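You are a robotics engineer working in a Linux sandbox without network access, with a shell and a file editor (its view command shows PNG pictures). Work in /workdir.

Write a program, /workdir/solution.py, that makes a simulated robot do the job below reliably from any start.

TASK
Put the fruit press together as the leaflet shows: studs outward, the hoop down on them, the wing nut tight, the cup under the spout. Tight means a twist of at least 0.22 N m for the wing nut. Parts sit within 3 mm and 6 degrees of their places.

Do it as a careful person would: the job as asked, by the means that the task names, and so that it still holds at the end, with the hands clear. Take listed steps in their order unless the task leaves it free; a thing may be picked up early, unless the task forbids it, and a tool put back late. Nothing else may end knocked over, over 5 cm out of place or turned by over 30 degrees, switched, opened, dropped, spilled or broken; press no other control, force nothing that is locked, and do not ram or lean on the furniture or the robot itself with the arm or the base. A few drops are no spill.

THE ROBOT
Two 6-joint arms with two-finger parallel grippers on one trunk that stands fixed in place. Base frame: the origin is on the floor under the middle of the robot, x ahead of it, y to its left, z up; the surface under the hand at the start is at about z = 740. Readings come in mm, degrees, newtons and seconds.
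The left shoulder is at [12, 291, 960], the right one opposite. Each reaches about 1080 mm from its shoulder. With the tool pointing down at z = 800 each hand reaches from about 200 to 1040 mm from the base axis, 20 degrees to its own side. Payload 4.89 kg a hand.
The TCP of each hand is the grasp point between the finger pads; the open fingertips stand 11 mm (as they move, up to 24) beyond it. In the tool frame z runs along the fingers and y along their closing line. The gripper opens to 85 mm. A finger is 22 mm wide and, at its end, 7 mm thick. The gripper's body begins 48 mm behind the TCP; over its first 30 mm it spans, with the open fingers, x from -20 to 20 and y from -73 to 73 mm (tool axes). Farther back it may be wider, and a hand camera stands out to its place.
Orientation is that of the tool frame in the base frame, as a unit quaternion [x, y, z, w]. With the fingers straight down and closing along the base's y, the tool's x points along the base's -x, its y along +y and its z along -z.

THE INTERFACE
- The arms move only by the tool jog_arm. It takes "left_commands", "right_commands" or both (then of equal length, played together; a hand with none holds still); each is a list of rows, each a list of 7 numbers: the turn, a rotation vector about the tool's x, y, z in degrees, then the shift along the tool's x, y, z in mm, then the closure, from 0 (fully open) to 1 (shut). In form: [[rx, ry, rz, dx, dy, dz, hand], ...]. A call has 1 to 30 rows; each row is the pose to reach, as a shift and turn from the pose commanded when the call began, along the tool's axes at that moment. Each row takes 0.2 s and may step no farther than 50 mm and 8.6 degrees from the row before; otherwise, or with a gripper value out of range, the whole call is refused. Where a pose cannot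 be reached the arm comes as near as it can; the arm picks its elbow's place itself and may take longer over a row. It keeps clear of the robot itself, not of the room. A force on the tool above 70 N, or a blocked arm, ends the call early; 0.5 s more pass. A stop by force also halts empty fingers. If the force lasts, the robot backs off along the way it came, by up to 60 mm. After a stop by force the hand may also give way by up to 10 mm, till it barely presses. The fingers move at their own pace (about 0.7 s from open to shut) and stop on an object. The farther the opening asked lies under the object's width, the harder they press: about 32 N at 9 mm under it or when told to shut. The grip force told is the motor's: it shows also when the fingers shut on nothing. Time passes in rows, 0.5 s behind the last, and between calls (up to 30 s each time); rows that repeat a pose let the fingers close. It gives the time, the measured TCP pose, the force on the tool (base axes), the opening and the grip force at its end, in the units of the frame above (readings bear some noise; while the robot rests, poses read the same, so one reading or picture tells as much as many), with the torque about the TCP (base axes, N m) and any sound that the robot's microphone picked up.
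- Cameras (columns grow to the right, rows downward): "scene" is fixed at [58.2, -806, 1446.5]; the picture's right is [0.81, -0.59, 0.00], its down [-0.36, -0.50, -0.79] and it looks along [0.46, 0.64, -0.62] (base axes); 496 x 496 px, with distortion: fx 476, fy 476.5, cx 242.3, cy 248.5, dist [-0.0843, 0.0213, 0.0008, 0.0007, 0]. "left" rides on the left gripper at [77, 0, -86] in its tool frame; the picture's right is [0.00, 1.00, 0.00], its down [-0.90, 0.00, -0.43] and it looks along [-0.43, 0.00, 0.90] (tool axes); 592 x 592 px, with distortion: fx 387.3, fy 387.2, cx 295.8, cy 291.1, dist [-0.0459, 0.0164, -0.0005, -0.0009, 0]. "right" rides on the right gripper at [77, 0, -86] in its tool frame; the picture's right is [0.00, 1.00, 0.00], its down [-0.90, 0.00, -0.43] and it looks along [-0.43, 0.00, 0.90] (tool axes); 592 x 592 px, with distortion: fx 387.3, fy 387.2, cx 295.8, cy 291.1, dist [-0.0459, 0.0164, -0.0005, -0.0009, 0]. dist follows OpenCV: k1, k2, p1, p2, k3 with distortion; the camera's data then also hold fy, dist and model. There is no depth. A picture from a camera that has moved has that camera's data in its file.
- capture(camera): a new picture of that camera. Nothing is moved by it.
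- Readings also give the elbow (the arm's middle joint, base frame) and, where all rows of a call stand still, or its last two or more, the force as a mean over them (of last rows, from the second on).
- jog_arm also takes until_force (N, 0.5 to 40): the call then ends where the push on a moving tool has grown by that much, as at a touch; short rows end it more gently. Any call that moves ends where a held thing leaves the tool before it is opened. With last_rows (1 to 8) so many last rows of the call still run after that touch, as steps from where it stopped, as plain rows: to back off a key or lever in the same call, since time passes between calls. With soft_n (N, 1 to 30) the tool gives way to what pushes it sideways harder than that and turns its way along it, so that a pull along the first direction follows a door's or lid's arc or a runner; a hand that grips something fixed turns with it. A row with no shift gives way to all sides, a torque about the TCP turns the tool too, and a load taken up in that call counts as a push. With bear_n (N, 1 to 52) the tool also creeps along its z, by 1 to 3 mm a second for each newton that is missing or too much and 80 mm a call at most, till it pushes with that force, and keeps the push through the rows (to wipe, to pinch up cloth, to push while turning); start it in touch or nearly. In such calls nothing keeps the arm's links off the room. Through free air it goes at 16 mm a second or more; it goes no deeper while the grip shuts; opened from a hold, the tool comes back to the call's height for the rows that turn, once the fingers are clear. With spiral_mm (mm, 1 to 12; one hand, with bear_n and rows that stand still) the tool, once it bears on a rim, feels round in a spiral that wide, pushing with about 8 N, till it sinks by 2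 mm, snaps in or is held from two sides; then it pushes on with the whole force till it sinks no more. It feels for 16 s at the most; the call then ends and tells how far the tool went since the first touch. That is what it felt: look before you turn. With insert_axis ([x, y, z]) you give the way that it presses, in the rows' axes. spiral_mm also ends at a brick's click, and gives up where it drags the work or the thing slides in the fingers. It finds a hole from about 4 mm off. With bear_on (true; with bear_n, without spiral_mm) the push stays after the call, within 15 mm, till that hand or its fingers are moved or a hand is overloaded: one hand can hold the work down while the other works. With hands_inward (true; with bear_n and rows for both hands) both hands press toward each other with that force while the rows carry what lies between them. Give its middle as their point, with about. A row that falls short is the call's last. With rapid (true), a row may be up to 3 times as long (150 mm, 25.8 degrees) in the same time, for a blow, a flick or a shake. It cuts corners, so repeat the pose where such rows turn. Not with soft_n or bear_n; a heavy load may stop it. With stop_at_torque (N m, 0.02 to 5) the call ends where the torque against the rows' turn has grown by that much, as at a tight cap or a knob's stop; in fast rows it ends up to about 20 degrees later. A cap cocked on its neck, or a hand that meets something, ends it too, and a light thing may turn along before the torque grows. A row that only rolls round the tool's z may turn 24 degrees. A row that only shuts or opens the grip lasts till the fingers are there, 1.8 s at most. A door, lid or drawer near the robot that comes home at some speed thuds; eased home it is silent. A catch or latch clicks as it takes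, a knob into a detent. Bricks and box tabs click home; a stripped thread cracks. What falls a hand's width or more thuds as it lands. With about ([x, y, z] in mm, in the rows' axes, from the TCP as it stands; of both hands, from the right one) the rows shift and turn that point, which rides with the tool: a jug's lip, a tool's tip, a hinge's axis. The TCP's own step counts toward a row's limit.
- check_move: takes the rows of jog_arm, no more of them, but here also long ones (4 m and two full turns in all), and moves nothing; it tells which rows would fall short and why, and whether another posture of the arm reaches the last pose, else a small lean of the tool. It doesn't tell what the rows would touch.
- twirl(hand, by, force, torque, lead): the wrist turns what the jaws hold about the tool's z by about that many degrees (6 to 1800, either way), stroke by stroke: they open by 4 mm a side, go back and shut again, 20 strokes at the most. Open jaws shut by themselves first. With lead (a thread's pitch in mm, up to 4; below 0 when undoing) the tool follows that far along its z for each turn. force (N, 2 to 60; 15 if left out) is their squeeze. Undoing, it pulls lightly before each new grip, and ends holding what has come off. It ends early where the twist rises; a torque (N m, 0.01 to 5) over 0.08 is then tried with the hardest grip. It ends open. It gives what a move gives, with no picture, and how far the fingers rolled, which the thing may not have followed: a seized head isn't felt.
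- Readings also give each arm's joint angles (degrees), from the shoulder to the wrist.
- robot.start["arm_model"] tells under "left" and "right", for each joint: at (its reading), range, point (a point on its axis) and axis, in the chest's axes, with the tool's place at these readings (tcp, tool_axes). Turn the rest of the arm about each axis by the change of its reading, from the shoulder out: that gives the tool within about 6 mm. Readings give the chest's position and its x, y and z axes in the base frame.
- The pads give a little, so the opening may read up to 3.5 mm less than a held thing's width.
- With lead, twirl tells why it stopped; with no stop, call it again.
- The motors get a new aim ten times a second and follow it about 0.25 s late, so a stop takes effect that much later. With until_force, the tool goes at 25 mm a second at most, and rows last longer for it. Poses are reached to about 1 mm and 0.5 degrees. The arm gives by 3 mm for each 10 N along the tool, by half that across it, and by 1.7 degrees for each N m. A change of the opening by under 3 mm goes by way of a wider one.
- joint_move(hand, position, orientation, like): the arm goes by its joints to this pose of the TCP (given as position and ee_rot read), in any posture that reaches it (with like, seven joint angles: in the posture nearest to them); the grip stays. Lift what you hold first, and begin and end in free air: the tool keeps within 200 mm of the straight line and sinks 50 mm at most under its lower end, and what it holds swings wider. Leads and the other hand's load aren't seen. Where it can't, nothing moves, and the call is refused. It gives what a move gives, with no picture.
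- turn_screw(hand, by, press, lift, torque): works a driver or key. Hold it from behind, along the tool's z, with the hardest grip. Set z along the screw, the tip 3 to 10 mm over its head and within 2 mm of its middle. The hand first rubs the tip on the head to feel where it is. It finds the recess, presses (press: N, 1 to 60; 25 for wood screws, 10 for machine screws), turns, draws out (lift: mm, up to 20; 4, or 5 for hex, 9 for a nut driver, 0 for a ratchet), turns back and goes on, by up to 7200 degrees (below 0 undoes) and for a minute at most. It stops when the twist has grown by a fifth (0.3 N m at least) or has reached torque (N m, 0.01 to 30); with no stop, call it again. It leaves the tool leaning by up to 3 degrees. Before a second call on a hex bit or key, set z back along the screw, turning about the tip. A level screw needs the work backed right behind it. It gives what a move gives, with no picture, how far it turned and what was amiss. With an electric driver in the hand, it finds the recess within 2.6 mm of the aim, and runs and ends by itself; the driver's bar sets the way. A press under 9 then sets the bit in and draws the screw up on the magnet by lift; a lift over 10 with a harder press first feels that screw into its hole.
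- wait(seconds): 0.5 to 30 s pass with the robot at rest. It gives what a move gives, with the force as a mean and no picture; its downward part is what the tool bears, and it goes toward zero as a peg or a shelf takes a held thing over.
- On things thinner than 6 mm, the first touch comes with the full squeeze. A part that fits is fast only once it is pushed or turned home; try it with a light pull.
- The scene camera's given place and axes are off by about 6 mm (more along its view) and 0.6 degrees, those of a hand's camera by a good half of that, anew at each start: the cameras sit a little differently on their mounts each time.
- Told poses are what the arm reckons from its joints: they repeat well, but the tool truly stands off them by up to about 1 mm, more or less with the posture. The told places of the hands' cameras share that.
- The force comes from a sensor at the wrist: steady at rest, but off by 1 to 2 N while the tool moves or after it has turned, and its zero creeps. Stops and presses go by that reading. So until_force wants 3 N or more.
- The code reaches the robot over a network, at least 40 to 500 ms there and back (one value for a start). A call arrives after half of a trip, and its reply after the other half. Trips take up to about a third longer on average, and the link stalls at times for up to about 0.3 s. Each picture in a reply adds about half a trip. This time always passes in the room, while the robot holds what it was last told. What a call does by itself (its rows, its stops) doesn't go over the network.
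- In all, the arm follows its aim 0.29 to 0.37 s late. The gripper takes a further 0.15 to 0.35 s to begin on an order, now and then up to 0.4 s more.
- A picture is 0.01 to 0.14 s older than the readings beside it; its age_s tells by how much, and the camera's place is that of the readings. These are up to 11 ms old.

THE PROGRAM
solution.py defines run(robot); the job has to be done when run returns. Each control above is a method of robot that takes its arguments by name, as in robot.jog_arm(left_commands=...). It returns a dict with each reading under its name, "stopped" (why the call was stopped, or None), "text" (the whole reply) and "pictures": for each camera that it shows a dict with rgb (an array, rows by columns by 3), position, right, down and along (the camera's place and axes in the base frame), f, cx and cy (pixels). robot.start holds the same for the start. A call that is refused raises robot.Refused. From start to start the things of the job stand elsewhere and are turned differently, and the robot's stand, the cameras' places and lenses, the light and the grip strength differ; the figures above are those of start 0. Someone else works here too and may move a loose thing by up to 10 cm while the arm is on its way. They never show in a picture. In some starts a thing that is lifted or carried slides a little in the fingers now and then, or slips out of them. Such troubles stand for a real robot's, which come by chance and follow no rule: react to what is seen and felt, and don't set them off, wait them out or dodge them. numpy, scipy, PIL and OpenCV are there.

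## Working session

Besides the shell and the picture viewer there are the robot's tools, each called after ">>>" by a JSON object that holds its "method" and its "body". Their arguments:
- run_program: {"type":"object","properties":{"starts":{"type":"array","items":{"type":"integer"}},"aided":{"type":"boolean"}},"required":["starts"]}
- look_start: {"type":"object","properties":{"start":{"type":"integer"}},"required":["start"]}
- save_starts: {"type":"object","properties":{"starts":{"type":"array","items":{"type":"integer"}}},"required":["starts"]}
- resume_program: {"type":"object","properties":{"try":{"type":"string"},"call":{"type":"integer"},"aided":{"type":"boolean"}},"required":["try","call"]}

Start 0 reads:
clock: 0.0
left_position: [552.9, 92.0, 1000.8]
left_ee_rot: [0.0, 1.0, 0.0, 0.0]
left_wrist_force: [0.0, 0.0, 0.0]
left_wrist_torque: [0.0, 0.0, 0.0]
left_width: 85.1
left_grip_force: 0.1
left_joint angles: [20.5, 14.5, 0.0, 94.7, 109.2, 90.0, 20.5]
left_elbow: [156.8, 376.0, 1371.0]
right_position: [628.6, -387.9, 1054.2]
right_ee_rot: [0.0, 1.0, -0.001, 0.0]
right_wrist_force: [0.0, 0.0, 0.0]
right_wrist_torque: [0.0, 0.0, 0.0]
right_width: 85.1
right_grip_force: 0.0
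right_joint angles: [-10.3, 9.5, 0.0, 92.6, 102.2, 90.1, -10.3]
right_elbow: [131.0, -426.0, 1379.0]
chest position: [-0.1, 0.1, 959.9]
chest axes: [[1.0, -0.0002, 0.0], [0.0002, 1.0, 0.0], [0.0, 0.0, 1.0]]
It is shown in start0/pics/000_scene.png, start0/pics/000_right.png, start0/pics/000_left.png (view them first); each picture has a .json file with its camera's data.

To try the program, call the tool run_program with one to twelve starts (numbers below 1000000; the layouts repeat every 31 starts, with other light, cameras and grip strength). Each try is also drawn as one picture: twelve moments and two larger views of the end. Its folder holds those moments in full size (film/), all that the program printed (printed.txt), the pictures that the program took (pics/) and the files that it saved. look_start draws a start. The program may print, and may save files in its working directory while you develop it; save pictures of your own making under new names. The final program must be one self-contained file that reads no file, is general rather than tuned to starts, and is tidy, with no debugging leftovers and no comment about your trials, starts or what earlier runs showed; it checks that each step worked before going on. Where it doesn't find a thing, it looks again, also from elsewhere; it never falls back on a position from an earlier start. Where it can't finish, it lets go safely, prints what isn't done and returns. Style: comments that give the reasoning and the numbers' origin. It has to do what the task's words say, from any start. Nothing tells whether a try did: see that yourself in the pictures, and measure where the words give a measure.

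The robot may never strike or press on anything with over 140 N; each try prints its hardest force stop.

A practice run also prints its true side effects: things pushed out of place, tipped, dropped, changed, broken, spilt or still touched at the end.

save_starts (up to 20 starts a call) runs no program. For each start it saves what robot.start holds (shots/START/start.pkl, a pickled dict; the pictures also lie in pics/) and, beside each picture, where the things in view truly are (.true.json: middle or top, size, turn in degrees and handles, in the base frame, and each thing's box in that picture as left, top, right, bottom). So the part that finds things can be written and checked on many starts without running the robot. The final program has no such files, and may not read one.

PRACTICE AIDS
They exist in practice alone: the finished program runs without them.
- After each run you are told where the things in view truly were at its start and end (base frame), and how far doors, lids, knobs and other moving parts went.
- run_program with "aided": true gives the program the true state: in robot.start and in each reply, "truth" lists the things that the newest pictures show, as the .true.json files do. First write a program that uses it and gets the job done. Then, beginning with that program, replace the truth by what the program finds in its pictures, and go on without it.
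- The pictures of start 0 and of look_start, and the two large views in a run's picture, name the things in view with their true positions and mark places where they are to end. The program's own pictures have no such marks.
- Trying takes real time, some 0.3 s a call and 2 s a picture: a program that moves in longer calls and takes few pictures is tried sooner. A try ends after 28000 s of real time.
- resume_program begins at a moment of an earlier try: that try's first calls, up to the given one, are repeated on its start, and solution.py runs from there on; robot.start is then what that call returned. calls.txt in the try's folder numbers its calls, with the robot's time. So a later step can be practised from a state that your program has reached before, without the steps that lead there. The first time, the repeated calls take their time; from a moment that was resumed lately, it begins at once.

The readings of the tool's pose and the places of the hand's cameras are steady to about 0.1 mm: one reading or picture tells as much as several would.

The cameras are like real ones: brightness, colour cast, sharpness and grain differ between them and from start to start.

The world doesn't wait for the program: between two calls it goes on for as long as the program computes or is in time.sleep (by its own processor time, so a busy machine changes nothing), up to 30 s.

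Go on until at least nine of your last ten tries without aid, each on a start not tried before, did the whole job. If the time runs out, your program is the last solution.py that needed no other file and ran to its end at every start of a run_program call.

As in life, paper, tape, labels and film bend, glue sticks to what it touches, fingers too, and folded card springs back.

```bash
cd /workdir; ls -laR . | head -50; cat start0/pics/*.json; nproc; free -g
```

```text
.:
total 16
drwxr-xr-x  4 agent agent 4096 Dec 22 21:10 .
drwxr-xr-x 22 root  root  4096 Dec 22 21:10 ..
drwxr-xr-x  2 agent agent 4096 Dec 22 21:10 pics
drwxr-xr-x  3 agent agent 4096 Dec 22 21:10 start0

./pics:
total 8
drwxr-xr-x 2 agent agent 4096 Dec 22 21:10 .
drwxr-xr-x 4 agent agent 4096 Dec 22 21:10 ..

./start0:
total 12
drwxr-xr-x 3 agent agent 4096 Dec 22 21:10 .
drwxr-xr-x 4 agent agent 4096 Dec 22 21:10 ..
drwxr-xr-x 2 agent agent 4096 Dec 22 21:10 pics

./start0/pics:
total 1236
drwxr-xr-x 2 agent agent   4096 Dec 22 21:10 .
drwxr-xr-x 3 agent agent   4096 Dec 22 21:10 ..
-rw-r--r-- 1 agent agent    273 Jan  1  1970 000_left.json
-rw-r--r-- 1 agent agent 438650 Jan  1  1970 000_left.png
-rw-r--r-- 1 agent agent    275 Jan  1  1970 000_right.json
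-rw-r--r-- 1 agent agent 458158 Jan  1  1970 000_right.png
-rw-r--r-- 1 agent agent    274 Jan  1  1970 000_scene.json
-rw-r--r-- 1 agent agent 343677 Jan  1  1970 000_scene.png
{"position": [476.1, 92.7, 1087.2], "right": [-0.0003, 1.0, -0.0024], "down": [0.9028, 0.0014, 0.4301], "along": [0.4301, -0.002, -0.9028], "f": 387.3, "cx": 295.8, "cy": 291.1, "fy": 387.2, "dist": [-0.0459, 0.0164, -0.0005, -0.0009, 0], "model": "radial", "age_s": 0.038}{"position": [551.9, -387.8, 1141.1], "right": [-0.0004, 1.0, -0.0037], "down": [0.9027, 0.002, 0.4302], "along": [0.4302, -0.0032, -0.9027], "f": 387.3, "cx": 295.8, "cy": 291.1, "fy": 387.2, "dist": [-0.0459, 0.0164, -0.0005, -0.0009, 0], "model": "radial", "age_s": 0.024}{"position": [58.2, -806.0, 1446.5], "right": [0.8084, -0.5886, 0.0], "down": [-0.3641, -0.5001, -0.7857], "along": [0.4624, 0.6352, -0.6186], "f": 476.0, "cx": 242.3, "cy": 248.5, "fy": 476.5, "dist": [-0.0843, 0.0213, 0.0008, 0.0007, 0], "model": "radial", "age_s": 0.042}2
               total        used        free      shared  buff/cache   available
Mem:               3           0           3           0           0           3
Swap:              0           0           0
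```

View /workdir/start0/pics/000_scene.png

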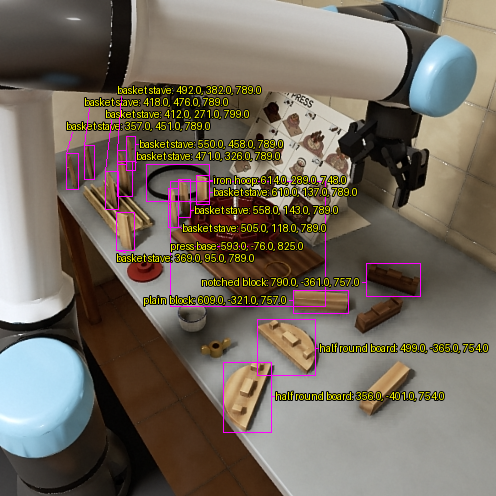

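View /workdir/start0/pics/000_right.png

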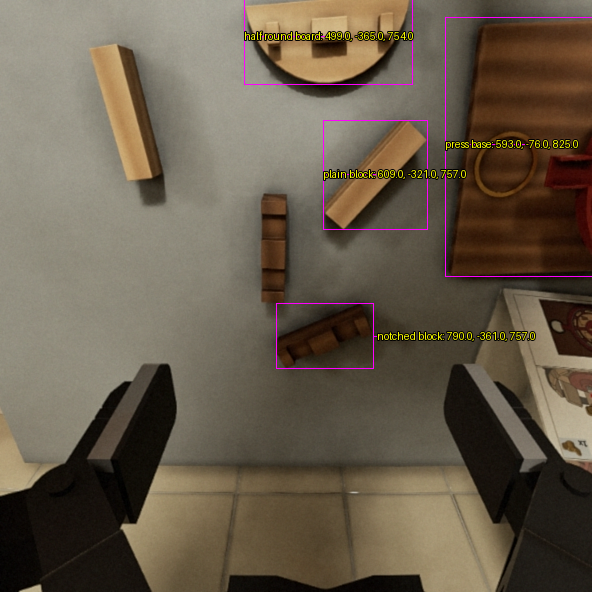

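View /workdir/start0/pics/000_left.png

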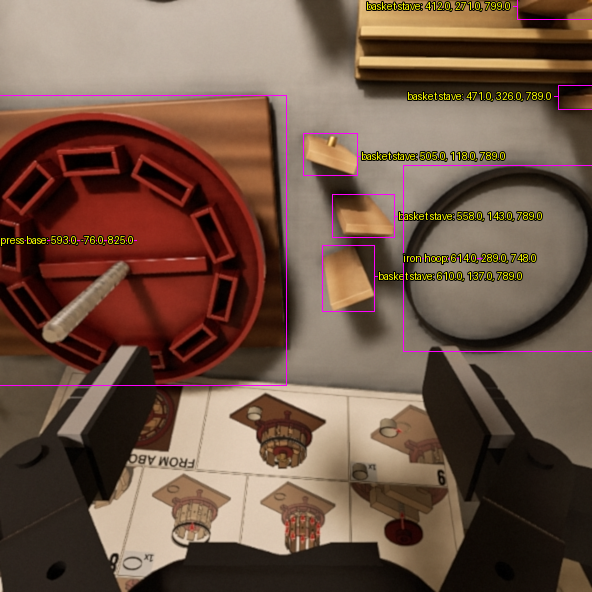

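>>> {"method": "save_starts", "body": {"starts": [0,1,2,3,4,5,6,7,8,9,10,11,12,13,14,15]}}

```text
shots/0: start.pkl, pics/000_scene.true.json, pics/000_right.true.json, pics/000_left.true.json
shots/1: start.pkl, pics/000_scene.true.json, pics/000_right.true.json, pics/000_left.true.json
shots/2: start.pkl, pics/000_scene.true.json, pics/000_right.true.json, pics/000_left.true.json
shots/3: start.pkl, pics/000_scene.true.json, pics/000_right.true.json, pics/000_left.true.json
shots/4: start.pkl, pics/000_scene.true.json, pics/000_right.true.json, pics/000_left.true.json
shots/5: start.pkl, pics/000_scene.true.json, pics/000_right.true.json, pics/000_left.true.json
shots/6: start.pkl, pics/000_scene.true.json, pics/000_right.true.json, pics/000_left.true.json
shots/7: start.pkl, pics/000_scene.true.json, pics/000_right.true.json, pics/000_left.true.json
shots/8: start.pkl, pics/000_scene.true.json, pics/000_right.true.json, pics/000_left.true.json
shots/9: start.pkl, pics/000_scene.true.json, pics/000_right.true.json, pics/000_left.true.json
shots/10: start.pkl, pics/000_scene.true.json, pics/000_right.true.json, pics/000_left.true.json
shots/11: start.pkl, pics/000_scene.true.json, pics/000_right.true.json, pics/000_left.true.json
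shots/12: start.pkl, pics/000_scene.true.json, pics/000_right.true.json, pics/000_left.true.json
shots/13: start.pkl, pics/000_scene.true.json, pics/000_right.true.json, pics/000_left.true.json
shots/14: start.pkl, pics/000_scene.true.json, pics/000_right.true.json, pics/000_left.true.json
shots/15: start.pkl, pics/000_scene.true.json, pics/000_right.true.json, pics/000_left.true.json
```

>>> {"method": "look_start", "body": {"start": 1}}

```text
clock: 0.0
left_position: [617.6, 228.9, 1069.1]
left_ee_rot: [0.0, 1.0, 0.0, 0.0]
left_wrist_force: [0.0, 0.0, 0.0]
left_wrist_torque: [0.0, 0.0, 0.0]
left_width: 85.2
left_grip_force: 0.1
left_joint angles: [5.7, 11.8, 0.0, 87.7, 99.5, 90.0, 5.7]
left_elbow: [145.8, 404.0, 1376.0]
right_position: [634.2, -226.1, 1102.1]
right_ee_rot: [0.003, 1.0, -0.001, 0.0]
right_wrist_force: [0.0, 0.0, 0.0]
right_wrist_torque: [0.0, 0.0, 0.0]
right_width: 85.2
right_grip_force: 0.0
right_joint angles: [5.9, 13.7, 0.0, 80.6, 94.2, 90.1, 6.3]
right_elbow: [159.0, -402.9, 1373.1]
chest position: [0.1, -0.1, 960.2]
chest axes: [[1.0, -0.0002, 0.0], [0.0002, 1.0, 0.0], [0.0, 0.0, 1.0]]
pictures: runs/002_start1/pics/000_scene.png, runs/002_start1/pics/000_right.png, runs/002_start1/pics/000_left.png
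```

```bash
cd /workdir; ls shots/0 shots/0/pics; cat shots/0/pics/000_scene.true.json; echo; cat shots/0/pics/000_left.true.json; python3 -c "
import pickle
d=pickle.load(open('shots/0/start.pkl','rb'))
for k,v in d.items():
    if k!='pictures': print(k,v)
print({k:{a:(b if a!='rgb' else b.shape) for a,b in v.items()} for k,v in d['pictures'].items()})
"; python3 -c "import cv2,scipy,numpy,sys;print(cv2.__version__,scipy.__version__,numpy.__version__,sys.version)"; pip list 2>/dev/null; which gcc g++ cc
```

```text
shots/0:
pics
start.pkl

shots/0/pics:
000_left.json
000_left.png
000_left.true.json
000_right.json
000_right.png
000_right.true.json
000_scene.json
000_scene.png
000_scene.true.json
{"time_s": 0.0, "things": [{"name": "press base", "centre": [593.0, -76.0, 825.0], "size": [308.0, 232.0, 170.0], "yaw": -87.0, "tilt": 0, "foot_top_z": [740.0, 910.0], "box": [170, 181, 325, 306]}, {"name": "basket stave", "centre": [357.0, 451.0, 789.0], "size": [32.0, 16.0, 98.0], "yaw": -99.0, "tilt": 0, "foot_top_z": [740.0, 838.0], "box": [66, 153, 78, 189]}, {"name": "basket stave", "centre": [471.0, 326.0, 789.0], "size": [32.0, 16.0, 98.0], "yaw": 106.0, "tilt": 0, "foot_top_z": [740.0, 838.0], "box": [117, 161, 132, 196]}, {"name": "basket stave", "centre": [505.0, 118.0, 789.0], "size": [32.0, 16.0, 98.0], "yaw": -107.0, "tilt": 0, "foot_top_z": [740.0, 838.0], "box": [168, 188, 178, 227]}, {"name": "basket stave", "centre": [610.0, 137.0, 789.0], "size": [32.0, 16.0, 98.0], "yaw": 114.0, "tilt": 0, "foot_top_z": [740.0, 838.0], "box": [196, 175, 209, 204]}, {"name": "basket stave", "centre": [369.0, 95.0, 789.0], "size": [32.0, 16.0, 98.0], "yaw": 117.0, "tilt": 0, "foot_top_z": [740.0, 838.0], "box": [116, 212, 134, 250]}, {"name": "basket stave", "centre": [412.0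, 271.0, 799.0], "size": [32.0, 16.0, 98.0], "yaw": 82.0, "tilt": 0, "foot_top_z": [750.0, 848.0], "box": [105, 171, 118, 209]}, {"name": "basket stave", "centre": [418.0, 476.0, 789.0], "size": [32.0, 16.0, 98.0], "yaw": -116.0, "tilt": 0, "foot_top_z": [740.0, 838.0], "box": [84, 145, 94, 179]}, {"name": "basket stave", "centre": [550.0, 458.0, 789.0], "size": [32.0, 16.0, 98.0], "yaw": 70.0, "tilt": 0, "foot_top_z": [740.0, 838.0], "box": [126, 136, 135, 170]}, {"name": "basket stave", "centre": [558.0, 143.0, 789.0], "size": [32.0, 16.0, 98.0], "yaw": 87.0, "tilt": 0, "foot_top_z": [740.0, 838.0], "box": [178, 179, 190, 217]}, {"name": "basket stave", "centre": [492.0, 382.0, 789.0], "size": [32.0, 16.0, 98.0], "yaw": 85.0, "tilt": 0, "foot_top_z": [740.0, 838.0], "box": [117, 150, 126, 164]}, {"name": "iron hoop", "centre": [614.0, 289.0, 748.0], "size": [182.0, 182.0, 16.0], "yaw": -91.0, "tilt": 0, "foot_top_z": [740.0, 756.0], "box": [146, 164, 209, 201]}, {"name": "half round board", "centre": [356.0, -401.0, 754.0], "size": [137.0, 62.0, 28.0], "yaw": 35.0, "tilt": 0, "foot_top_z": [740.0, 768.0], "box": [223, 362, 271, 432]}, {"name": "notched block", "centre": [790.0, -361.0, 757.0], "size": [24.0, 108.0, 34.0], "yaw": 26.0, "tilt": 0, "foot_top_z": [740.0, 774.0], "box": [366, 263, 420, 296]}, {"name": "plain block", "centre": [609.0, -321.0, 757.0], "size": [24.0, 108.0, 34.0], "yaw": -130.0, "tilt": 0, "foot_top_z": [740.0, 774.0], "box": [293, 290, 348, 313]}, {"name": "half round board", "centre": [499.0, -365.0, 754.0], "size": [137.0, 62.0, 28.0], "yaw": -86.0, "tilt": 0, "foot_top_z": [740.0, 768.0], "box": [257, 319, 315, 375]}]}
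{"time_s": 0.0, "things": [{"name": "press base", "centre": [593.0, -76.0, 825.0], "size": [308.0, 232.0, 170.0], "yaw": -87.0, "tilt": 0, "foot_top_z": [740.0, 910.0], "box": [-12, 95, 286, 385]}, {"name": "basket stave", "centre": [357.0, 451.0, 789.0], "size": [32.0, 16.0, 98.0], "yaw": -99.0, "tilt": 0, "foot_top_z": [740.0, 838.0]}, {"name": "basket stave", "centre": [471.0, 326.0, 789.0], "size": [32.0, 16.0, 98.0], "yaw": 106.0, "tilt": 0, "foot_top_z": [740.0, 838.0], "box": [558, 85, 601, 109]}, {"name": "basket stave", "centre": [505.0, 118.0, 789.0], "size": [32.0, 16.0, 98.0], "yaw": -107.0, "tilt": 0, "foot_top_z": [740.0, 838.0], "box": [303, 133, 357, 175]}, {"name": "basket stave", "centre": [610.0, 137.0, 789.0], "size": [32.0, 16.0, 98.0], "yaw": 114.0, "tilt": 0, "foot_top_z": [740.0, 838.0], "box": [322, 245, 374, 311]}, {"name": "basket stave", "centre": [369.0, 95.0, 789.0], "size": [32.0, 16.0, 98.0], "yaw": 117.0, "tilt": 0, "foot_top_z": [740.0, 838.0]}, {"name": "basket stave", "centre": [412.0, 271.0, 799.0], "size": [32.0, 16.0, 98.0], "yaw": 82.0, "tilt": 0, "foot_top_z": [750.0, 848.0], "box": [517, -14, 600, 19]}, {"name": "basket stave", "centre": [418.0, 476.0, 789.0], "size": [32.0, 16.0, 98.0], "yaw": -116.0, "tilt": 0, "foot_top_z": [740.0, 838.0]}, {"name": "basket stave", "centre": [550.0, 458.0, 789.0], "size": [32.0, 16.0, 98.0], "yaw": 70.0, "tilt": 0, "foot_top_z": [740.0, 838.0]}, {"name": "basket stave", "centre": [558.0, 143.0, 789.0], "size": [32.0, 16.0, 98.0], "yaw": 87.0, "tilt": 0, "foot_top_z": [740.0, 838.0], "box": [332, 194, 394, 237]}, {"name": "basket stave", "centre": [492.0, 382.0, 789.0], "size": [32.0, 16.0, 98.0], "yaw": 85.0, "tilt": 0, "foot_top_z": [740.0, 838.0]}, {"name": "iron hoop", "centre": [614.0, 289.0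, 748.0], "size": [182.0, 182.0, 16.0], "yaw": -91.0, "tilt": 0, "foot_top_z": [740.0, 756.0], "box": [403, 165, 602, 351]}, {"name": "half round board", "centre": [356.0, -401.0, 754.0], "size": [137.0, 62.0, 28.0], "yaw": 35.0, "tilt": 0, "foot_top_z": [740.0, 768.0]}, {"name": "notched block", "centre": [790.0, -361.0, 757.0], "size": [24.0, 108.0, 34.0], "yaw": 26.0, "tilt": 0, "foot_top_z": [740.0, 774.0]}, {"name": "plain block", "centre": [609.0, -321.0, 757.0], "size": [24.0, 108.0, 34.0], "yaw": -130.0, "tilt": 0, "foot_top_z": [740.0, 774.0]}, {"name": "half round board", "centre": [499.0, -365.0, 754.0], "size": [137.0, 62.0, 28.0], "yaw": -86.0, "tilt": 0, "foot_top_z": [740.0, 768.0]}]}stopped None
text clock: 0.0
left_position: [552.9, 92.0, 1000.8]
left_ee_rot: [0.0, 1.0, 0.0, 0.0]
left_wrist_force: [0.0, 0.0, 0.0]
left_wrist_torque: [0.0, 0.0, 0.0]
left_width: 85.1
left_grip_force: 0.1
left_joint angles: [20.5, 14.5, 0.0, 94.7, 109.2, 90.0, 20.5]
left_elbow: [156.8, 376.0, 1371.0]
right_position: [628.6, -387.9, 1054.2]
right_ee_rot: [0.0, 1.0, -0.001, 0.0]
right_wrist_force: [0.0, 0.0, 0.0]
right_wrist_torque: [0.0, 0.0, 0.0]
right_width: 85.1
right_grip_force: 0.0
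right_joint angles: [-10.3, 9.5, 0.0, 92.6, 102.2, 90.1, -10.3]
right_elbow: [131.0, -426.0, 1379.0]
chest position: [-0.1, 0.1, 959.9]
chest axes: [[1.0, -0.0002, 0.0], [0.0002, 1.0, 0.0], [0.0, 0.0, 1.0]]
clock 0.0
left_position [552.9, 92.0, 1000.8]
left_ee_rot [0.0, 1.0, 0.0, 0.0]
left_wrist_force [0.0, 0.0, 0.0]
left_wrist_torque [0.0, 0.0, 0.0]
left_width 85.1
left_grip_force 0.1
left_joint angles [20.5, 14.5, 0.0, 94.7, 109.2, 90.0, 20.5]
left_elbow [156.8, 376.0, 1371.0]
right_position [628.6, -387.9, 1054.2]
right_ee_rot [0.0, 1.0, -0.001, 0.0]
right_wrist_force [0.0, 0.0, 0.0]
right_wrist_torque [0.0, 0.0, 0.0]
right_width 85.1
right_grip_force 0.0
right_joint angles [-10.3, 9.5, 0.0, 92.6, 102.2, 90.1, -10.3]
right_elbow [131.0, -426.0, 1379.0]
chest position [-0.1, 0.1, 959.9]
chest axes [[1.0, -0.0002, 0.0], [0.0002, 1.0, 0.0], [0.0, 0.0, 1.0]]
arm_model {'left': {'at': [20.54, 14.49, 0.0, 94.66, 109.16, 89.96, 20.55], 'range': [[-170.0, 170.0], [-95.0, 112.0], [0.0, 0.0], [2.0, 164.0], [-66.0, 273.0], [-170.0, 170.0], [-175.0, 175.0]], 'point': [[60.0, 420.0, 0.0], [11.6, 290.8, 0.0], [11.6, 290.8, 0.0], [157.1, 376.1, 411.5], [503.9, 246.2, 283.0], [459.3, 127.3, 283.0], [553.0, 92.1, 183.0]], 'axis': [[0.0, 0.0, -1.0], [0.3508, 0.9364, 0.0], [0.0, 0.0, 0.0], [0.3508, 0.9364, 0.0], [-0.3508, -0.9364, 0.0], [0.9364, -0.3508, 0.0003], [0.0, 0.0008, 1.0]], 'slides': [False, False, False, False, False, False, False], 'tcp': [553.0, 92.0, 40.9], 'tool_axes': [[-1.0, -0.0002, 0.0], [-0.0002, 1.0, -0.0008], [0.0, -0.0008, -1.0]]}, 'right': {'at': [-10.3, 9.55, 0.0, 92.61, 102.18, 90.11, -10.3], 'range': [[-170.0, 170.0], [-95.0, 112.0], [0.0, 0.0], [2.0, 164.0], [-66.0, 273.0], [-170.0, 170.0], [-175.0, 175.0]], 'point': [[60.0, -420.0, 0.0], [84.7, -284.2, 0.0],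 [84.7, -284.2, 0.0], [130.6, -425.7, 419.1], [507.6, -494.2, 336.5], [530.4, -369.3, 336.5], [628.7, -387.3, 236.6]], 'axis': [[0.0, 0.0, 1.0], [0.1788, 0.9839, 0.0], [0.0, 0.0, 0.0], [0.1788, 0.9839, 0.0], [-0.1788, -0.9839, 0.0], [-0.9839, 0.1788, -0.0003], [0.0, -0.0019, -1.0]], 'slides': [False, False, False, False, False, False, False], 'tcp': [628.7, -387.6, 94.5], 'tool_axes': [[-1.0, 0.0, 0.0], [0.0, 1.0, -0.0019], [0.0, -0.0019, -1.0]]}}
{'scene': {'position': array([  58.2, -806. , 1446.5]), 'right': array([ 0.8084, -0.5886,  0.    ]), 'down': array([-0.3641, -0.5001, -0.7857]), 'along': array([ 0.4624,  0.6352, -0.6186]), 'f': 476.0, 'cx': 242.3, 'cy': 248.5, 'fy': 476.5, 'dist': array([-0.0843,  0.0213,  0.0008,  0.0007,  0.    ]), 'model': 'radial', 'age_s': 0.042, 'rgb': (496, 496, 3)}, 'right': {'position': array([ 551.9, -387.8, 1141.1]), 'right': array([-4.0e-04,  1.0e+00, -3.7e-03]), 'down': array([0.9027, 0.002 , 0.4302]), 'along': array([ 0.4302, -0.0032, -0.9027]), 'f': 387.3, 'cx': 295.8, 'cy': 291.1, 'fy': 387.2, 'dist': array([-0.0459,  0.0164, -0.0005, -0.0009,  0.    ]), 'model': 'radial', 'age_s': 0.024, 'rgb': (592, 592, 3)}, 'left': {'position': array([ 476.1,   92.7, 1087.2]), 'right': array([-3.0e-04,  1.0e+00, -2.4e-03]), 'down': array([0.9028, 0.0014, 0.4301]), 'along': array([ 0.4301, -0.002 , -0.9028]), 'f': 387.3, 'cx': 295.8, 'cy': 291.1, 'fy': 387.2, 'dist': array([-0.0459,  0.0164, -0.0005, -0.0009,  0.    ]), 'model': 'radial', 'age_s': 0.038, 'rgb': (592, 592, 3)}}
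4.12.0 1.16.1 2.3.5 3.13.15 (main, Aug  5 2026, 12:25:43) [GCC 15.3.0]which: no gcc in (/usr/local/sbin:/usr/local/bin:/usr/sbin:/usr/bin:/sbin:/bin)
which: no g++ in (/usr/local/sbin:/usr/local/bin:/usr/sbin:/usr/bin:/sbin:/bin)
which: no cc in (/usr/local/sbin:/usr/local/bin:/usr/sbin:/usr/bin:/sbin:/bin)
```

>>> {"method": "save_starts", "body": {"starts": [16,17,18,19,20,21,22,23,24,25,26,27,28,29,30]}}

```text
shots/16: start.pkl, pics/000_scene.true.json, pics/000_right.true.json, pics/000_left.true.json
shots/17: start.pkl, pics/000_scene.true.json, pics/000_right.true.json, pics/000_left.true.json
shots/18: start.pkl, pics/000_scene.true.json, pics/000_right.true.json, pics/000_left.true.json
shots/19: start.pkl, pics/000_scene.true.json, pics/000_right.true.json, pics/000_left.true.json
shots/20: start.pkl, pics/000_scene.true.json, pics/000_right.true.json, pics/000_left.true.json
shots/21: start.pkl, pics/000_scene.true.json, pics/000_right.true.json, pics/000_left.true.json
shots/22: start.pkl, pics/000_scene.true.json, pics/000_right.true.json, pics/000_left.true.json
shots/23: start.pkl, pics/000_scene.true.json, pics/000_right.true.json, pics/000_left.true.json
shots/24: start.pkl, pics/000_scene.true.json, pics/000_right.true.json, pics/000_left.true.json
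shots/25: start.pkl, pics/000_scene.true.json, pics/000_right.true.json, pics/000_left.true.json
shots/26: start.pkl, pics/000_scene.true.json, pics/000_right.true.json, pics/000_left.true.json
shots/27: start.pkl, pics/000_scene.true.json, pics/000_right.true.json, pics/000_left.true.json
shots/28: start.pkl, pics/000_scene.true.json, pics/000_right.true.json, pics/000_left.true.json
shots/29: start.pkl, pics/000_scene.true.json, pics/000_right.true.json, pics/000_left.true.json
shots/30: start.pkl, pics/000_scene.true.json, pics/000_right.true.json, pics/000_left.true.json
```

View /workdir/runs/002_start1/pics/000_scene.png

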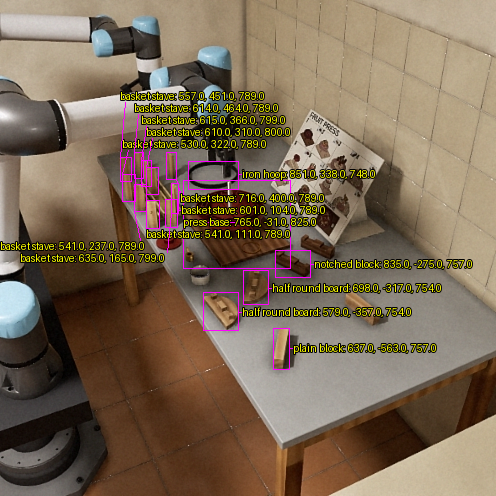

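```bash
cd /workdir; mkdir -p tmp; cat > tmp/mont.py <<'E'
import pickle,json,numpy as np,cv2
for s in range(31):
    d=pickle.load(open(f'shots/{s}/start.pkl','rb'))
    t=json.load(open(f'shots/{s}/pics/000_scene.true.json'))['things']
    print(s,d['left_position'],d['right_position'],d['chest position'],d['pictures']['scene']['position'],d['pictures']['scene']['rgb'].shape,d['pictures']['left']['rgb'].shape,d['pictures']['left']['f'],d['pictures']['right']['f'])
    print('    ',[(x['name'][:5],*[int(c) for c in x['centre']],int(x['yaw']))+((x['tilt'],) if x['tilt'] else ()) for x in t])
for k in range(4):
    ims=[]
    for s in range(k*9,k*9+9):
        if s<31:
            d=pickle.load(open(f'shots/{s}/start.pkl','rb'))
            im=cv2.resize(d['pictures']['scene']['rgb'][:,:,::-1],(600,600))
            cv2.putText(im,str(s),(5,30),0,1,(0,255,0),2)
        else: im=np.zeros((600,600,3),np.uint8)
        ims.append(im)
    cv2.imwrite(f'tmp/m{k}.png',np.vstack([np.hstack(ims[i*3:i*3+3]) for i in range(3)]))
E
python3 tmp/mont.py
```

```text
0 [552.9, 92.0, 1000.8] [628.6, -387.9, 1054.2] [-0.1, 0.1, 959.9] [  58.2 -806.  1446.5] (496, 496, 3) (592, 592, 3) 387.3 387.3
     [('press', 593, -76, 825, -87), ('baske', 357, 451, 789, -99), ('baske', 471, 326, 789, 106), ('baske', 505, 118, 789, -107), ('baske', 610, 137, 789, 114), ('baske', 369, 95, 789, 117), ('baske', 412, 271, 799, 82), ('baske', 418, 476, 789, -116), ('baske', 550, 458, 789, 70), ('baske', 558, 143, 789, 87), ('baske', 492, 382, 789, 85), ('iron ', 614, 289, 748, -91), ('half ', 356, -401, 754, 35), ('notch', 790, -361, 757, 26), ('plain', 609, -321, 757, -130), ('half ', 499, -365, 754, -86)]
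1 [617.6, 228.9, 1069.1] [634.2, -226.1, 1102.1] [0.1, -0.1, 960.2] [   85.2 -1504.   1835.8] (496, 496, 3) (592, 592, 3) 387.3 387.3
     [('press', 765, -31, 825, -91), ('baske', 530, 322, 789, 127), ('baske', 716, 400, 789, 106), ('baske', 541, 111, 789, -33), ('baske', 610, 310, 800, -180), ('baske', 615, 366, 799, 122), ('baske', 614, 464, 789, 173), ('baske', 557, 451, 789, 176), ('baske', 541, 237, 789, 169), ('baske', 601, 104, 789, 164), ('baske', 635, 165, 799, -90), ('iron ', 851, 338, 748, 88), ('half ', 579, -357, 754, -87), ('notch', 835, -275, 757, 22), ('plain', 637, -563, 757, 144), ('half ', 698, -317, 754, -124)]
2 [541.0, 147.5, 1035.8] [642.6, -354.8, 1015.9] [0.1, 0.0, 960.0] [ 131.4  -47.  1875.2] (496, 496, 3) (592, 592, 3) 387.3 387.3
     [('press', 613, -26, 825, -94), ('baske', 437, 459, 789, -7), ('baske', 498, 331, 789, -46), ('baske', 320, 223, 789, 87), ('baske', 564, 430, 789, 18), ('baske', 369, -162, 789, -8), ('baske', 509, 441, 789, -98), ('baske', 464, 418, 789, 155), ('baske', 340, 167, 789, -162), ('baske', 515, 238, 789, 129), ('baske', 513, 190, 789, 151), ('iron ', 645, 261, 748, -176), ('half ', 388, -380, 754, -90), ('notch', 689, -261, 757, -135), ('plain', 612, -409, 757, 100), ('half ', 479, -480, 754, 78)]
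3 [608.2, 224.3, 1095.2] [587.2, -228.4, 1002.9] [-0.0, 0.1, 959.9] [ 165.6 -698.3 2022.3] (496, 496, 3) (592, 592, 3) 387.3 387.3
     [('press', 794, -71, 825, -92), ('baske', 728, 203, 789, -73), ('baske', 560, 97, 789, -10), ('baske', 611, 371, 799, 78), ('baske', 795, 410, 789, -140), ('baske', 754, 464, 789, 34), ('baske', 656, 450, 789, 90), ('baske', 711, 140, 789, 56), ('baske', 587, 451, 789, -92), ('baske', 537, 209, 789, -136), ('baske', 704, 377, 789, -41), ('iron ', 864, 254, 748, 170), ('half ', 569, -384, 754, 91), ('notch', 825, -289, 757, -122), ('plain', 812, -386, 757, -124), ('half ', 676, -487, 754, 68)]
4 [535.1, 166.6, 1059.4] [570.2, -245.6, 1050.8] [-0.0, -0.1, 960.0] [ 158.9  751.3 1477. ] (496, 496, 3) (592, 592, 3) 387.3 387.3
     [('press', 789, 20, 825, -87), ('baske', 619, 196, 789, 80), ('baske', 528, 390, 789, -57), ('baske', 561, 552, 789, 129), ('baske', 881, 216, 789, -44), ('baske', 834, 504, 789, -158), ('baske', 629, 553, 789, -92), ('baske', 712, 519, 789, -26), ('baske', 538, 257, 789, 17), ('baske', 781, 521, 789, -101), ('baske', 696, 226, 789, 95), ('iron ', 814, 365, 748, -88), ('half ', 566, -213, 754, 83), ('notch', 839, -202, 757, -65), ('plain', 885, -341, 757, 162), ('half ', 696, -267, 754, -67)]
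5 [548.5, 115.9, 1074.4] [616.2, -398.4, 1034.0] [-0.2, -0.1, 960.0] [-410.9 -786.7 1660.1] (496, 496, 3) (592, 592, 3) 387.3 387.3
     [('press', 654, -131, 825, -94), ('baske', 732, 90, 789, -22), ('baske', 637, 317, 789, -154), ('baske', 379, 127, 789, 48), ('baske', 391, 273, 789, 77), ('baske', 388, 74, 789, 103), ('baske', 441, 394, 789, 49), ('baske', 646, 129, 789, 46), ('baske', 488, 205, 799, -89), ('baske', 504, 388, 789, -120), ('baske', 382, 197, 789, 5), ('iron ', 771, 295, 748, 85), ('half ', 410, -429, 754, -96), ('notch', 458, -266, 757, -146), ('plain', 446, -594, 757, 96), ('half ', 514, -442, 754, -93)]
6 [641.6, 270.5, 1001.8] [561.5, -293.7, 1010.8] [0.2, 0.1, 960.0] [ 535.8 -950.8 1549.5] (496, 496, 3) (592, 592, 3) 387.3 387.3
     [('press', 911, -102, 825, -91), ('baske', 805, 375, 789, -29), ('baske', 979, 154, 789, -168), ('baske', 665, 242, 789, -60), ('baske', 713, 405, 789, 36), ('baske', 679, 186, 789, 138), ('baske', 830, 271, 789, 97), ('baske', 676, 311, 789, -100), ('baske', 890, 139, 789, 13), ('baske', 756, 95, 799, -107), ('baske', 795, 434, 789, -21), ('iron ', 955, 305, 748, -179), ('half ', 796, -400, 754, -85), ('notch', 917, -506, 757, 74), ('plain', 801, -296, 757, 84), ('half ', 1062, -547, 754, -64)]
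7 [626.9, 362.9, 1050.8] [663.7, -171.0, 1003.0] [-0.1, -0.1, 960.0] [ 302.5 -379.2 1809.6] (496, 496, 3) (592, 592, 3) 387.3 387.3
     [('press', 770, 144, 825, -90), ('baske', 542, 504, 789, -65), ('baske', 736, 442, 752, 83, 103), ('baske', 661, 596, 789, -13), ('baske', 799, 604, 789, -12), ('baske', 543, 347, 789, -148), ('baske', 633, 650, 789, -127), ('baske', 808, 694, 789, 1), ('baske', 526, 439, 789, 124), ('baske', 698, 330, 789, 75), ('baske', 762, 337, 789, -69), ('iron ', 795, 465, 748, -90), ('half ', 571, -176, 754, 73), ('notch', 931, -52, 757, -75), ('plain', 887, -157, 757, -47), ('half ', 708, -170, 754, -114)]
8 [493.1, 351.9, 1066.5] [547.5, -118.9, 1093.4] [0.1, 0.0, 960.0] [ 196.2  969.4 1465.7] (496, 496, 3) (592, 592, 3) 387.3 387.3
     [('press', 820, 194, 825, -90), ('baske', 629, 727, 789, -121), ('baske', 727, 576, 789, 80), ('baske', 586, 422, 789, -80), ('baske', 771, 377, 747, 75, 84), ('baske', 596, 562, 789, 31), ('baske', 746, 683, 789, -115), ('baske', 698, 700, 789, -33), ('baske', 619, 369, 789, -157), ('baske', 864, 401, 748, -86, 90), ('baske', 743, 438, 789, 5), ('iron ', 872, 550, 748, -3), ('half ', 645, -250, 754, 117), ('notch', 601, -61, 757, -175), ('plain', 953, -268, 757, -167), ('half ', 804, -69, 754, -70)]
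9 [650.0, 345.6, 1019.7] [534.5, -168.5, 1088.2] [0.1, -0.1, 960.0] [ -92.1 -965.3 1712.4] (496, 496, 3) (592, 592, 3) 387.3 387.3
     [('press', 580, 49, 825, -90), ('baske', 493, 568, 789, 49), ('baske', 522, 256, 789, -103), ('baske', 547, 418, 789, 147), ('baske', 397, 297, 799, -89), ('baske', 333, 265, 789, 70), ('baske', 623, 245, 789, -162), ('baske', 699, 251, 789, -74), ('baske', 335, 403, 789, -28), ('baske', 338, 321, 789, 162), ('iron ', 750, 419, 748, -108), ('half ', 375, -213, 754, -90), ('notch', 686, -214, 757, 174), ('plain', 498, -413, 757, 22), ('half ', 463, -236, 754, -87), ('notch', 636, -331, 757, -106)]
10 [522.9, 199.8, 1053.7] [580.1, -162.2, 998.5] [-0.1, 0.0, 959.8] [  246.3 -1232.3  1272. ] (496, 496, 3) (592, 592, 3) 387.3 387.3
     [('press', 593, 35, 825, -94), ('baske', 514, 562, 789, 156), ('baske', 333, 281, 789, -161), ('baske', 521, 327, 756, 91, 75), ('baske', 520, 230, 789, 32), ('baske', 397, 73, 789, 98), ('baske', 353, 425, 789, 92), ('baske', 629, 542, 789, -129), ('baske', 474, 293, 789, -84), ('baske', 429, 556, 789, 128), ('baske', 606, 229, 789, -155), ('iron ', 609, 368, 748, -97), ('half ', 363, -218, 754, 52), ('notch', 564, -206, 757, 170), ('plain', 583, -422, 757, -79), ('half ', 486, -264, 754, -92)]
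11 [568.1, 394.4, 1080.6] [651.9, -114.0, 1000.8] [-0.1, -0.1, 960.0] [-109.9  820.1 1528.4] (496, 496, 3) (592, 592, 3) 387.3 387.3
     [('press', 604, 130, 825, 90), ('baske', 542, 663, 789, -52), ('baske', 444, 630, 789, 37), ('baske', 592, 376, 789, 65), ('baske', 427, 317, 789, -156), ('baske', 543, 476, 789, 113), ('baske', 488, 560, 789, -97), ('baske', 322, 353, 789, 78), ('baske', 649, 327, 789, -19), ('baske', 496, 398, 789, -102), ('baske', 396, 710, 789, -65), ('iron ', 720, 581, 748, 152), ('half ', 361, -181, 754, 38), ('notch', 515, -84, 757, 86), ('plain', 584, -177, 757, 167), ('half ', 494, -206, 754, -79)]
12 [513.1, 387.6, 1020.0] [473.3, -26.8, 1100.1] [-0.1, 0.0, 959.9] [ 177.6   34.9 1917.7] (496, 496, 3) (592, 592, 3) 387.3 387.3
     [('press', 569, 198, 825, -93), ('baske', 383, 343, 789, -73), ('baske', 450, 572, 789, 17), ('baske', 413, 715, 789, 21), ('baske', 294, 202, 789, -9), ('baske', 636, 405, 789, -74), ('baske', 282, 532, 789, 43), ('baske', 295, 733, 789, -19), ('baske', 477, 458, 747, 106, 84), ('baske', 369, 632, 799, 59), ('baske', 553, 428, 789, 168), ('iron ', 593, 614, 748, 76), ('half ', 333, -108, 754, -101), ('notch', 476, -34, 757, -100), ('plain', 633, -63, 757, -165), ('half ', 439, -162, 754, -87)]
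13 [535.1, 269.0, 1004.9] [547.7, -118.8, 1053.4] [0.1, -0.2, 960.1] [  199.8 -1018.   1661.4] (496, 496, 3) (592, 592, 3) 387.3 387.3
     [('press', 730, 89, 825, -90), ('baske', 762, 285, 789, 168), ('baske', 676, 597, 789, -39), ('baske', 477, 471, 789, -51), ('baske', 649, 342, 789, -41), ('baske', 481, 352, 789, 42), ('baske', 674, 510, 747, -163, 84), ('baske', 685, 444, 748, -77, 90), ('baske', 632, 545, 789, 94), ('baske', 503, 118, 789, -53), ('baske', 569, 90, 789, -2), ('iron ', 859, 448, 748, 118), ('half ', 505, -231, 754, 110), ('notch', 679, -362, 757, -91), ('plain', 830, -132, 757, 69), ('half ', 652, -168, 754, 23)]
14 [636.2, 263.1, 1047.1] [610.8, -284.8, 1021.5] [0.1, 0.1, 960.0] [  74.4 -798.1 1861.7] (496, 496, 3) (592, 592, 3) 387.3 387.3
     [('press', 800, 28, 825, -85), ('baske', 517, 355, 789, -145), ('baske', 577, 579, 789, 113), ('baske', 853, 506, 789, -115), ('baske', 531, 298, 789, -22), ('baske', 548, 214, 789, 7), ('baske', 713, 232, 789, -94), ('baske', 645, 582, 789, -37), ('baske', 801, 239, 789, 106), ('baske', 799, 533, 789, -43), ('baske', 526, 463, 789, -67), ('iron ', 795, 365, 748, -90), ('half ', 566, -204, 754, -85), ('notch', 928, -263, 757, 13), ('plain', 743, -200, 757, -66), ('half ', 637, -377, 754, 5)]
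15 [660.3, 266.7, 1052.2] [636.8, -272.4, 1093.3] [0.1, -0.0, 959.9] [ -105.9 -1353.5  1887.1] (496, 496, 3) (592, 592, 3) 387.3 387.3
     [('press', 745, -44, 825, 95), ('baske', 685, 293, 789, 162), ('baske', 709, 243, 789, -150), ('baske', 507, 140, 789, 127), ('baske', 559, 147, 789, 51), ('baske', 481, 414, 789, 54), ('baske', 770, 505, 789, -136), ('baske', 660, 434, 789, -157), ('baske', 788, 156, 789, -174), ('baske', 583, -115, 789, 112), ('iron ', 853, 340, 748, -101), ('half ', 541, -224, 754, 101), ('notch', 750, -240, 757, -93), ('plain', 779, -295, 757, -94), ('half ', 635, -308, 754, -89), ('notch', 803, -502, 757, 149)]
16 [668.1, 416.9, 1017.5] [600.0, -131.6, 1052.1] [0.1, 0.1, 960.2] [ 402.7 -584.8 2074.5] (496, 496, 3) (592, 592, 3) 387.3 387.3
     [('press', 861, 155, 825, -89), ('baske', 814, 500, 789, -133), ('baske', 711, 679, 789, -161), ('baske', 816, 646, 789, -123), ('baske', 681, 194, 789, 76), ('baske', 821, 554, 789, 3), ('baske', 645, 628, 789, -135), ('baske', 632, 471, 789, 17), ('baske', 635, 389, 789, -140), ('baske', 926, 385, 789, -31), ('baske', 712, 476, 799, -110), ('iron ', 992, 537, 748, -10), ('half ', 711, -276, 754, 175), ('notch', 999, -129, 757, -152), ('plain', 800, -50, 757, -112), ('half ', 1009, -304, 754, -4)]
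17 [671.4, 181.9, 1014.9] [603.0, -330.1, 1027.9] [0.0, -0.0, 960.0] [  55.9 -800.7 1445. ] (496, 496, 3) (592, 592, 3) 387.3 387.3
     [('press', 610, 44, 825, -91), ('baske', 416, 605, 789, -133), ('baske', 614, 266, 789, 64), ('baske', 328, 380, 789, -59), ('baske', 549, 262, 789, -144), ('baske', 343, 237, 789, -146), ('baske', 486, 404, 789, -110), ('baske', 487, 349, 789, -71), ('baske', 330, 303, 789, -40), ('baske', 716, 277, 789, -88), ('baske', 497, 547, 789, 79), ('iron ', 651, 451, 748, 129), ('half ', 351, -398, 754, 69), ('notch', 624, -460, 757, 131), ('plain', 568, -185, 757, -155), ('half ', 459, -218, 754, -75)]
18 [587.3, 451.3, 1014.6] [655.9, -124.9, 994.7] [0.1, -0.1, 960.0] [-177.7  883.4 1435.2] (496, 496, 3) (592, 592, 3) 387.3 387.3
     [('press', 520, 194, 825, -90), ('baske', 279, 587, 789, -30), ('baske', 359, 760, 789, 9), ('baske', 329, 705, 789, 116), ('baske', 362, 346, 789, -150), ('baske', 308, 360, 789, 156), ('baske', 479, 703, 789, 137), ('baske', 588, 663, 789, 90), ('baske', 633, 399, 789, -107), ('baske', 491, 413, 789, 128), ('baske', 447, 482, 789, 106), ('iron ', 676, 529, 748, 179), ('notch', 618, -7, 757, -78), ('plain', 525, -96, 757, 179), ('half ', 461, -117, 754, 87), ('notch', 486, -317, 757, 95)]
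19 [546.4, 333.7, 1087.5] [570.5, -168.0, 1050.6] [0.0, -0.0, 959.7] [ -22.8  853.4 1444. ] (496, 496, 3) (592, 592, 3) 387.3 387.3
     [('press', 736, 147, 825, -88), ('baske', 481, 413, 789, 28), ('baske', 790, 356, 789, 16), ('baske', 647, 640, 789, -130), ('baske', 494, 513, 789, -62), ('baske', 574, 637, 789, 76), ('baske', 734, 377, 789, -75), ('baske', 659, 361, 789, 148), ('baske', 558, 364, 766, 0, 90), ('baske', 612, 711, 789, 166), ('baske', 482, 172, 789, -26), ('iron ', 814, 576, 748, 162), ('half ', 519, -154, 754, -81), ('notch', 666, -63, 757, 96), ('plain', 832, -147, 757, -99), ('half ', 630, -183, 754, -81)]
20 [535.9, 164.9, 1076.6] [614.4, -244.4, 1043.3] [-0.1, -0.0, 959.9] [ 114.3 -233.9 1935.8] (496, 496, 3) (592, 592, 3) 387.3 387.3
     [('press', 520, -6, 825, -90), ('baske', 374, 564, 789, -73), ('baske', 354, 427, 799, -83), ('baske', 330, 524, 789, -121), ('baske', 294, 250, 789, 83), ('baske', 278, 313, 789, 65), ('baske', 281, 379, 789, -34), ('baske', 620, 431, 789, -150), ('baske', 456, 480, 789, 46), ('baske', 385, 265, 799, -90), ('baske', 318, 172, 789, -171), ('iron ', 525, 274, 748, -7), ('half ', 331, -324, 754, -98), ('notch', 525, -222, 757, -139), ('plain', 553, -344, 757, -14), ('half ', 426, -313, 754, -93)]
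21 [607.4, 224.3, 1087.7] [670.0, -370.2, 1045.4] [0.1, -0.0, 959.9] [ -347.3 -1235.   2008.8] (496, 496, 3) (592, 592, 3) 387.3 387.3
     [('press', 626, -118, 825, -91), ('baske', 416, 383, 789, -89), ('baske', 401, 51, 789, -179), ('baske', 563, 393, 789, 16), ('baske', 757, 369, 789, -70), ('baske', 390, 266, 789, 118), ('baske', 462, 418, 789, 5), ('baske', 582, 86, 789, 76), ('baske', 402, 447, 789, 104), ('baske', 536, 89, 789, 112), ('baske', 664, 94, 789, -108), ('iron ', 657, 219, 748, -91), ('half ', 422, -456, 754, 69), ('notch', 769, -360, 757, -161), ('plain', 545, -393, 757, 25), ('half ', 564, -563, 754, -102)]
22 [609.2, 241.4, 1012.3] [610.5, -235.4, 1045.1] [-0.1, -0.0, 960.1] [ 110.6  814.9 1596.7] (496, 496, 3) (592, 592, 3) 387.3 387.3
     [('press', 586, 49, 825, -91), ('baske', 338, 389, 789, 105), ('baske', 402, 196, 789, 151), ('baske', 340, 248, 789, -97), ('baske', 654, 238, 789, -41), ('baske', 359, 13, 789, -61), ('baske', 328, 480, 789, -35), ('baske', 514, 505, 789, 154), ('baske', 503, 558, 789, 40), ('baske', 451, 521, 789, -26), ('baske', 340, 325, 789, 107), ('iron ', 595, 365, 748, -90), ('half ', 369, -238, 754, -86), ('notch', 679, -204, 757, -69), ('plain', 678, -285, 757, 107), ('half ', 538, -281, 754, -87)]
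23 [546.8, 121.9, 1053.8] [626.9, -355.6, 1040.2] [0.1, 0.1, 960.1] [ 346.3 -839.  1968.2] (496, 496, 3) (592, 592, 3) 387.3 387.3
     [('press', 770, -56, 825, -90), ('baske', 731, 476, 789, 79), ('baske', 601, 152, 799, -76), ('baske', 816, 143, 789, -95), ('baske', 715, 320, 789, -49), ('baske', 559, -25, 789, -66), ('baske', 738, 215, 789, 47), ('baske', 528, 333, 789, 14), ('baske', 703, 156, 789, -116), ('baske', 955, 51, 789, -173), ('baske', 647, 454, 789, -38), ('iron ', 973, 298, 748, -162), ('half ', 604, -319, 754, 3), ('notch', 857, -306, 757, -110), ('plain', 853, -423, 757, -13), ('half ', 682, -511, 754, -66)]
24 [540.3, 313.0, 1079.6] [556.0, -69.8, 1041.5] [-0.0, -0.0, 960.2] [  12.4  867.3 2000.3] (496, 496, 3) (592, 592, 3) 387.3 387.3
     [('press', 720, 194, 825, -90), ('baske', 514, 684, 789, 85), ('baske', 631, 656, 756, 105, 90), ('baske', 558, 517, 799, -140), ('baske', 611, 387, 789, -127), ('baske', 674, 744, 789, -98), ('baske', 701, 644, 789, -105), ('baske', 637, 578, 789, -90), ('baske', 753, 374, 789, -3), ('baske', 488, 554, 789, -105), ('baske', 477, 447, 789, -72), ('iron ', 794, 511, 748, -94), ('half ', 527, -258, 754, 112), ('notch', 651, -44, 757, -109), ('plain', 852, -133, 757, -34), ('half ', 638, -177, 754, -86)]
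25 [624.9, 187.9, 1052.5] [621.7, -292.8, 1072.9] [-0.1, -0.0, 960.0] [ 289.5   36.2 1948. ] (496, 496, 3) (592, 592, 3) 387.3 387.3
     [('press', 770, -56, 825, -90), ('baske', 773, 476, 789, 92), ('baske', 567, 412, 789, -7), ('baske', 671, 342, 789, -70), ('baske', 523, 306, 789, -96), ('baske', 695, 144, 789, 161), ('baske', 719, 450, 789, 167), ('baske', 765, 149, 789, 171), ('baske', 582, 487, 789, -112), ('baske', 829, 140, 789, -121), ('baske', 531, 161, 789, 119), ('iron ', 803, 282, 748, -99), ('half ', 571, -358, 754, -98), ('notch', 818, -292, 757, 84), ('plain', 827, -361, 757, -97), ('half ', 663, -391, 754, -88)]
26 [596.2, 331.5, 1083.5] [512.8, -225.8, 1088.5] [0.0, 0.0, 959.9] [  78.8 -100.9 1973.9] (496, 496, 3) (592, 592, 3) 387.3 387.3
     [('press', 470, 44, 825, -90), ('baske', 264, 513, 789, 19), ('baske', 456, 528, 789, 2), ('baske', 316, 531, 789, 55), ('baske', 374, 292, 789, 93), ('baske', 443, 230, 789, 9), ('baske', 498, 492, 789, 169), ('baske', 405, 566, 789, -13), ('baske', 526, 238, 789, 175), ('baske', 247, 211, 789, -1), ('baske', 315, 166, 752, 5, 78), ('iron ', 495, 365, 748, -90), ('half ', 319, -157, 754, 179), ('notch', 471, -174, 757, 76), ('plain', 600, -224, 757, -80), ('half ', 409, -400, 754, 162)]
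27 [637.2, 478.7, 1042.5] [552.5, -93.5, 1053.9] [0.0, -0.1, 960.0] [ 155.5 -609.2 1979.9] (496, 496, 3) (592, 592, 3) 387.3 387.3
     [('press', 751, 164, 825, -90), ('baske', 492, 400, 789, 127), ('baske', 681, 645, 789, 50), ('baske', 481, 470, 789, 29), ('baske', 527, 661, 789, -50), ('baske', 814, 353, 789, 3), ('baske', 651, 521, 789, -178), ('baske', 751, 359, 789, -180), ('baske', 644, 461, 789, -109), ('baske', 608, 289, 747, 12, 84), ('baske', 528, 88, 789, -77), ('iron ', 797, 484, 748, 7), ('half ', 534, -154, 754, 80), ('notch', 770, -96, 757, -105), ('plain', 752, -169, 757, -91), ('half ', 642, -151, 754, -96)]
28 [574.1, 152.2, 1070.5] [663.0, -388.3, 1021.5] [-0.1, 0.0, 960.0] [ 425.5  234.9 1922.9] (496, 496, 3) (592, 592, 3) 387.3 387.3
     [('press', 790, -61, 825, -88), ('baske', 752, 375, 752, 122, 90), ('baske', 733, 384, 756, 126, 90), ('baske', 859, 152, 789, 56), ('baske', 798, 138, 789, -106), ('baske', 713, 196, 789, -136), ('baske', 612, 297, 799, 109), ('baske', 529, 201, 789, -72), ('baske', 637, 496, 789, 126), ('baske', 725, 408, 789, -59), ('baske', 558, -59, 789, -122), ('iron ', 881, 313, 748, -108), ('half ', 573, -375, 754, 66), ('notch', 591, -256, 757, 87), ('plain', 827, -357, 757, -90), ('half ', 707, -318, 754, -91)]
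29 [611.6, 305.2, 1035.2] [592.1, -203.4, 1063.1] [-0.1, -0.1, 959.9] [ 239.7 -708.2 1463.4] (496, 496, 3) (592, 592, 3) 387.3 387.3
     [('press', 719, -11, 825, -91), ('baske', 449, 246, 789, 20), ('baske', 632, 482, 789, -97), ('baske', 807, 240, 789, 51), ('baske', 607, 233, 789, 81), ('baske', 430, 525, 789, -41), ('baske', 483, 551, 789, 89), ('baske', 636, 371, 747, 114, 84), ('baske', 702, 244, 789, -87), ('baske', 738, 189, 789, -9), ('baske', 665, 223, 789, 107), ('iron ', 783, 395, 748, -100), ('half ', 470, -237, 754, 120), ('notch', 777, -210, 757, -90), ('plain', 741, -256, 757, -95), ('half ', 596, -286, 754, -85)]
30 [542.7, 142.4, 996.9] [626.5, -395.7, 1090.2] [0.1, -0.2, 960.1] [ 124.2  676.2 1987.3] (496, 496, 3) (592, 592, 3) 387.3 387.3
     [('press', 781, -68, 825, -82), ('baske', 677, 514, 789, -98), ('baske', 711, 193, 789, 172), ('baske', 777, 192, 789, -33), ('baske', 612, 353, 799, -81), ('baske', 731, 324, 789, -51), ('baske', 709, 375, 789, 169), ('baske', 873, 157, 789, -101), ('baske', 528, 224, 789, -22), ('baske', 678, 455, 789, -175), ('baske', 529, 154, 789, 1), ('iron ', 919, 335, 748, -4), ('half ', 586, -374, 754, -111), ('notch', 842, -283, 757, 81), ('plain', 794, -370, 757, -78), ('half ', 688, -516, 754, -89)]
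```

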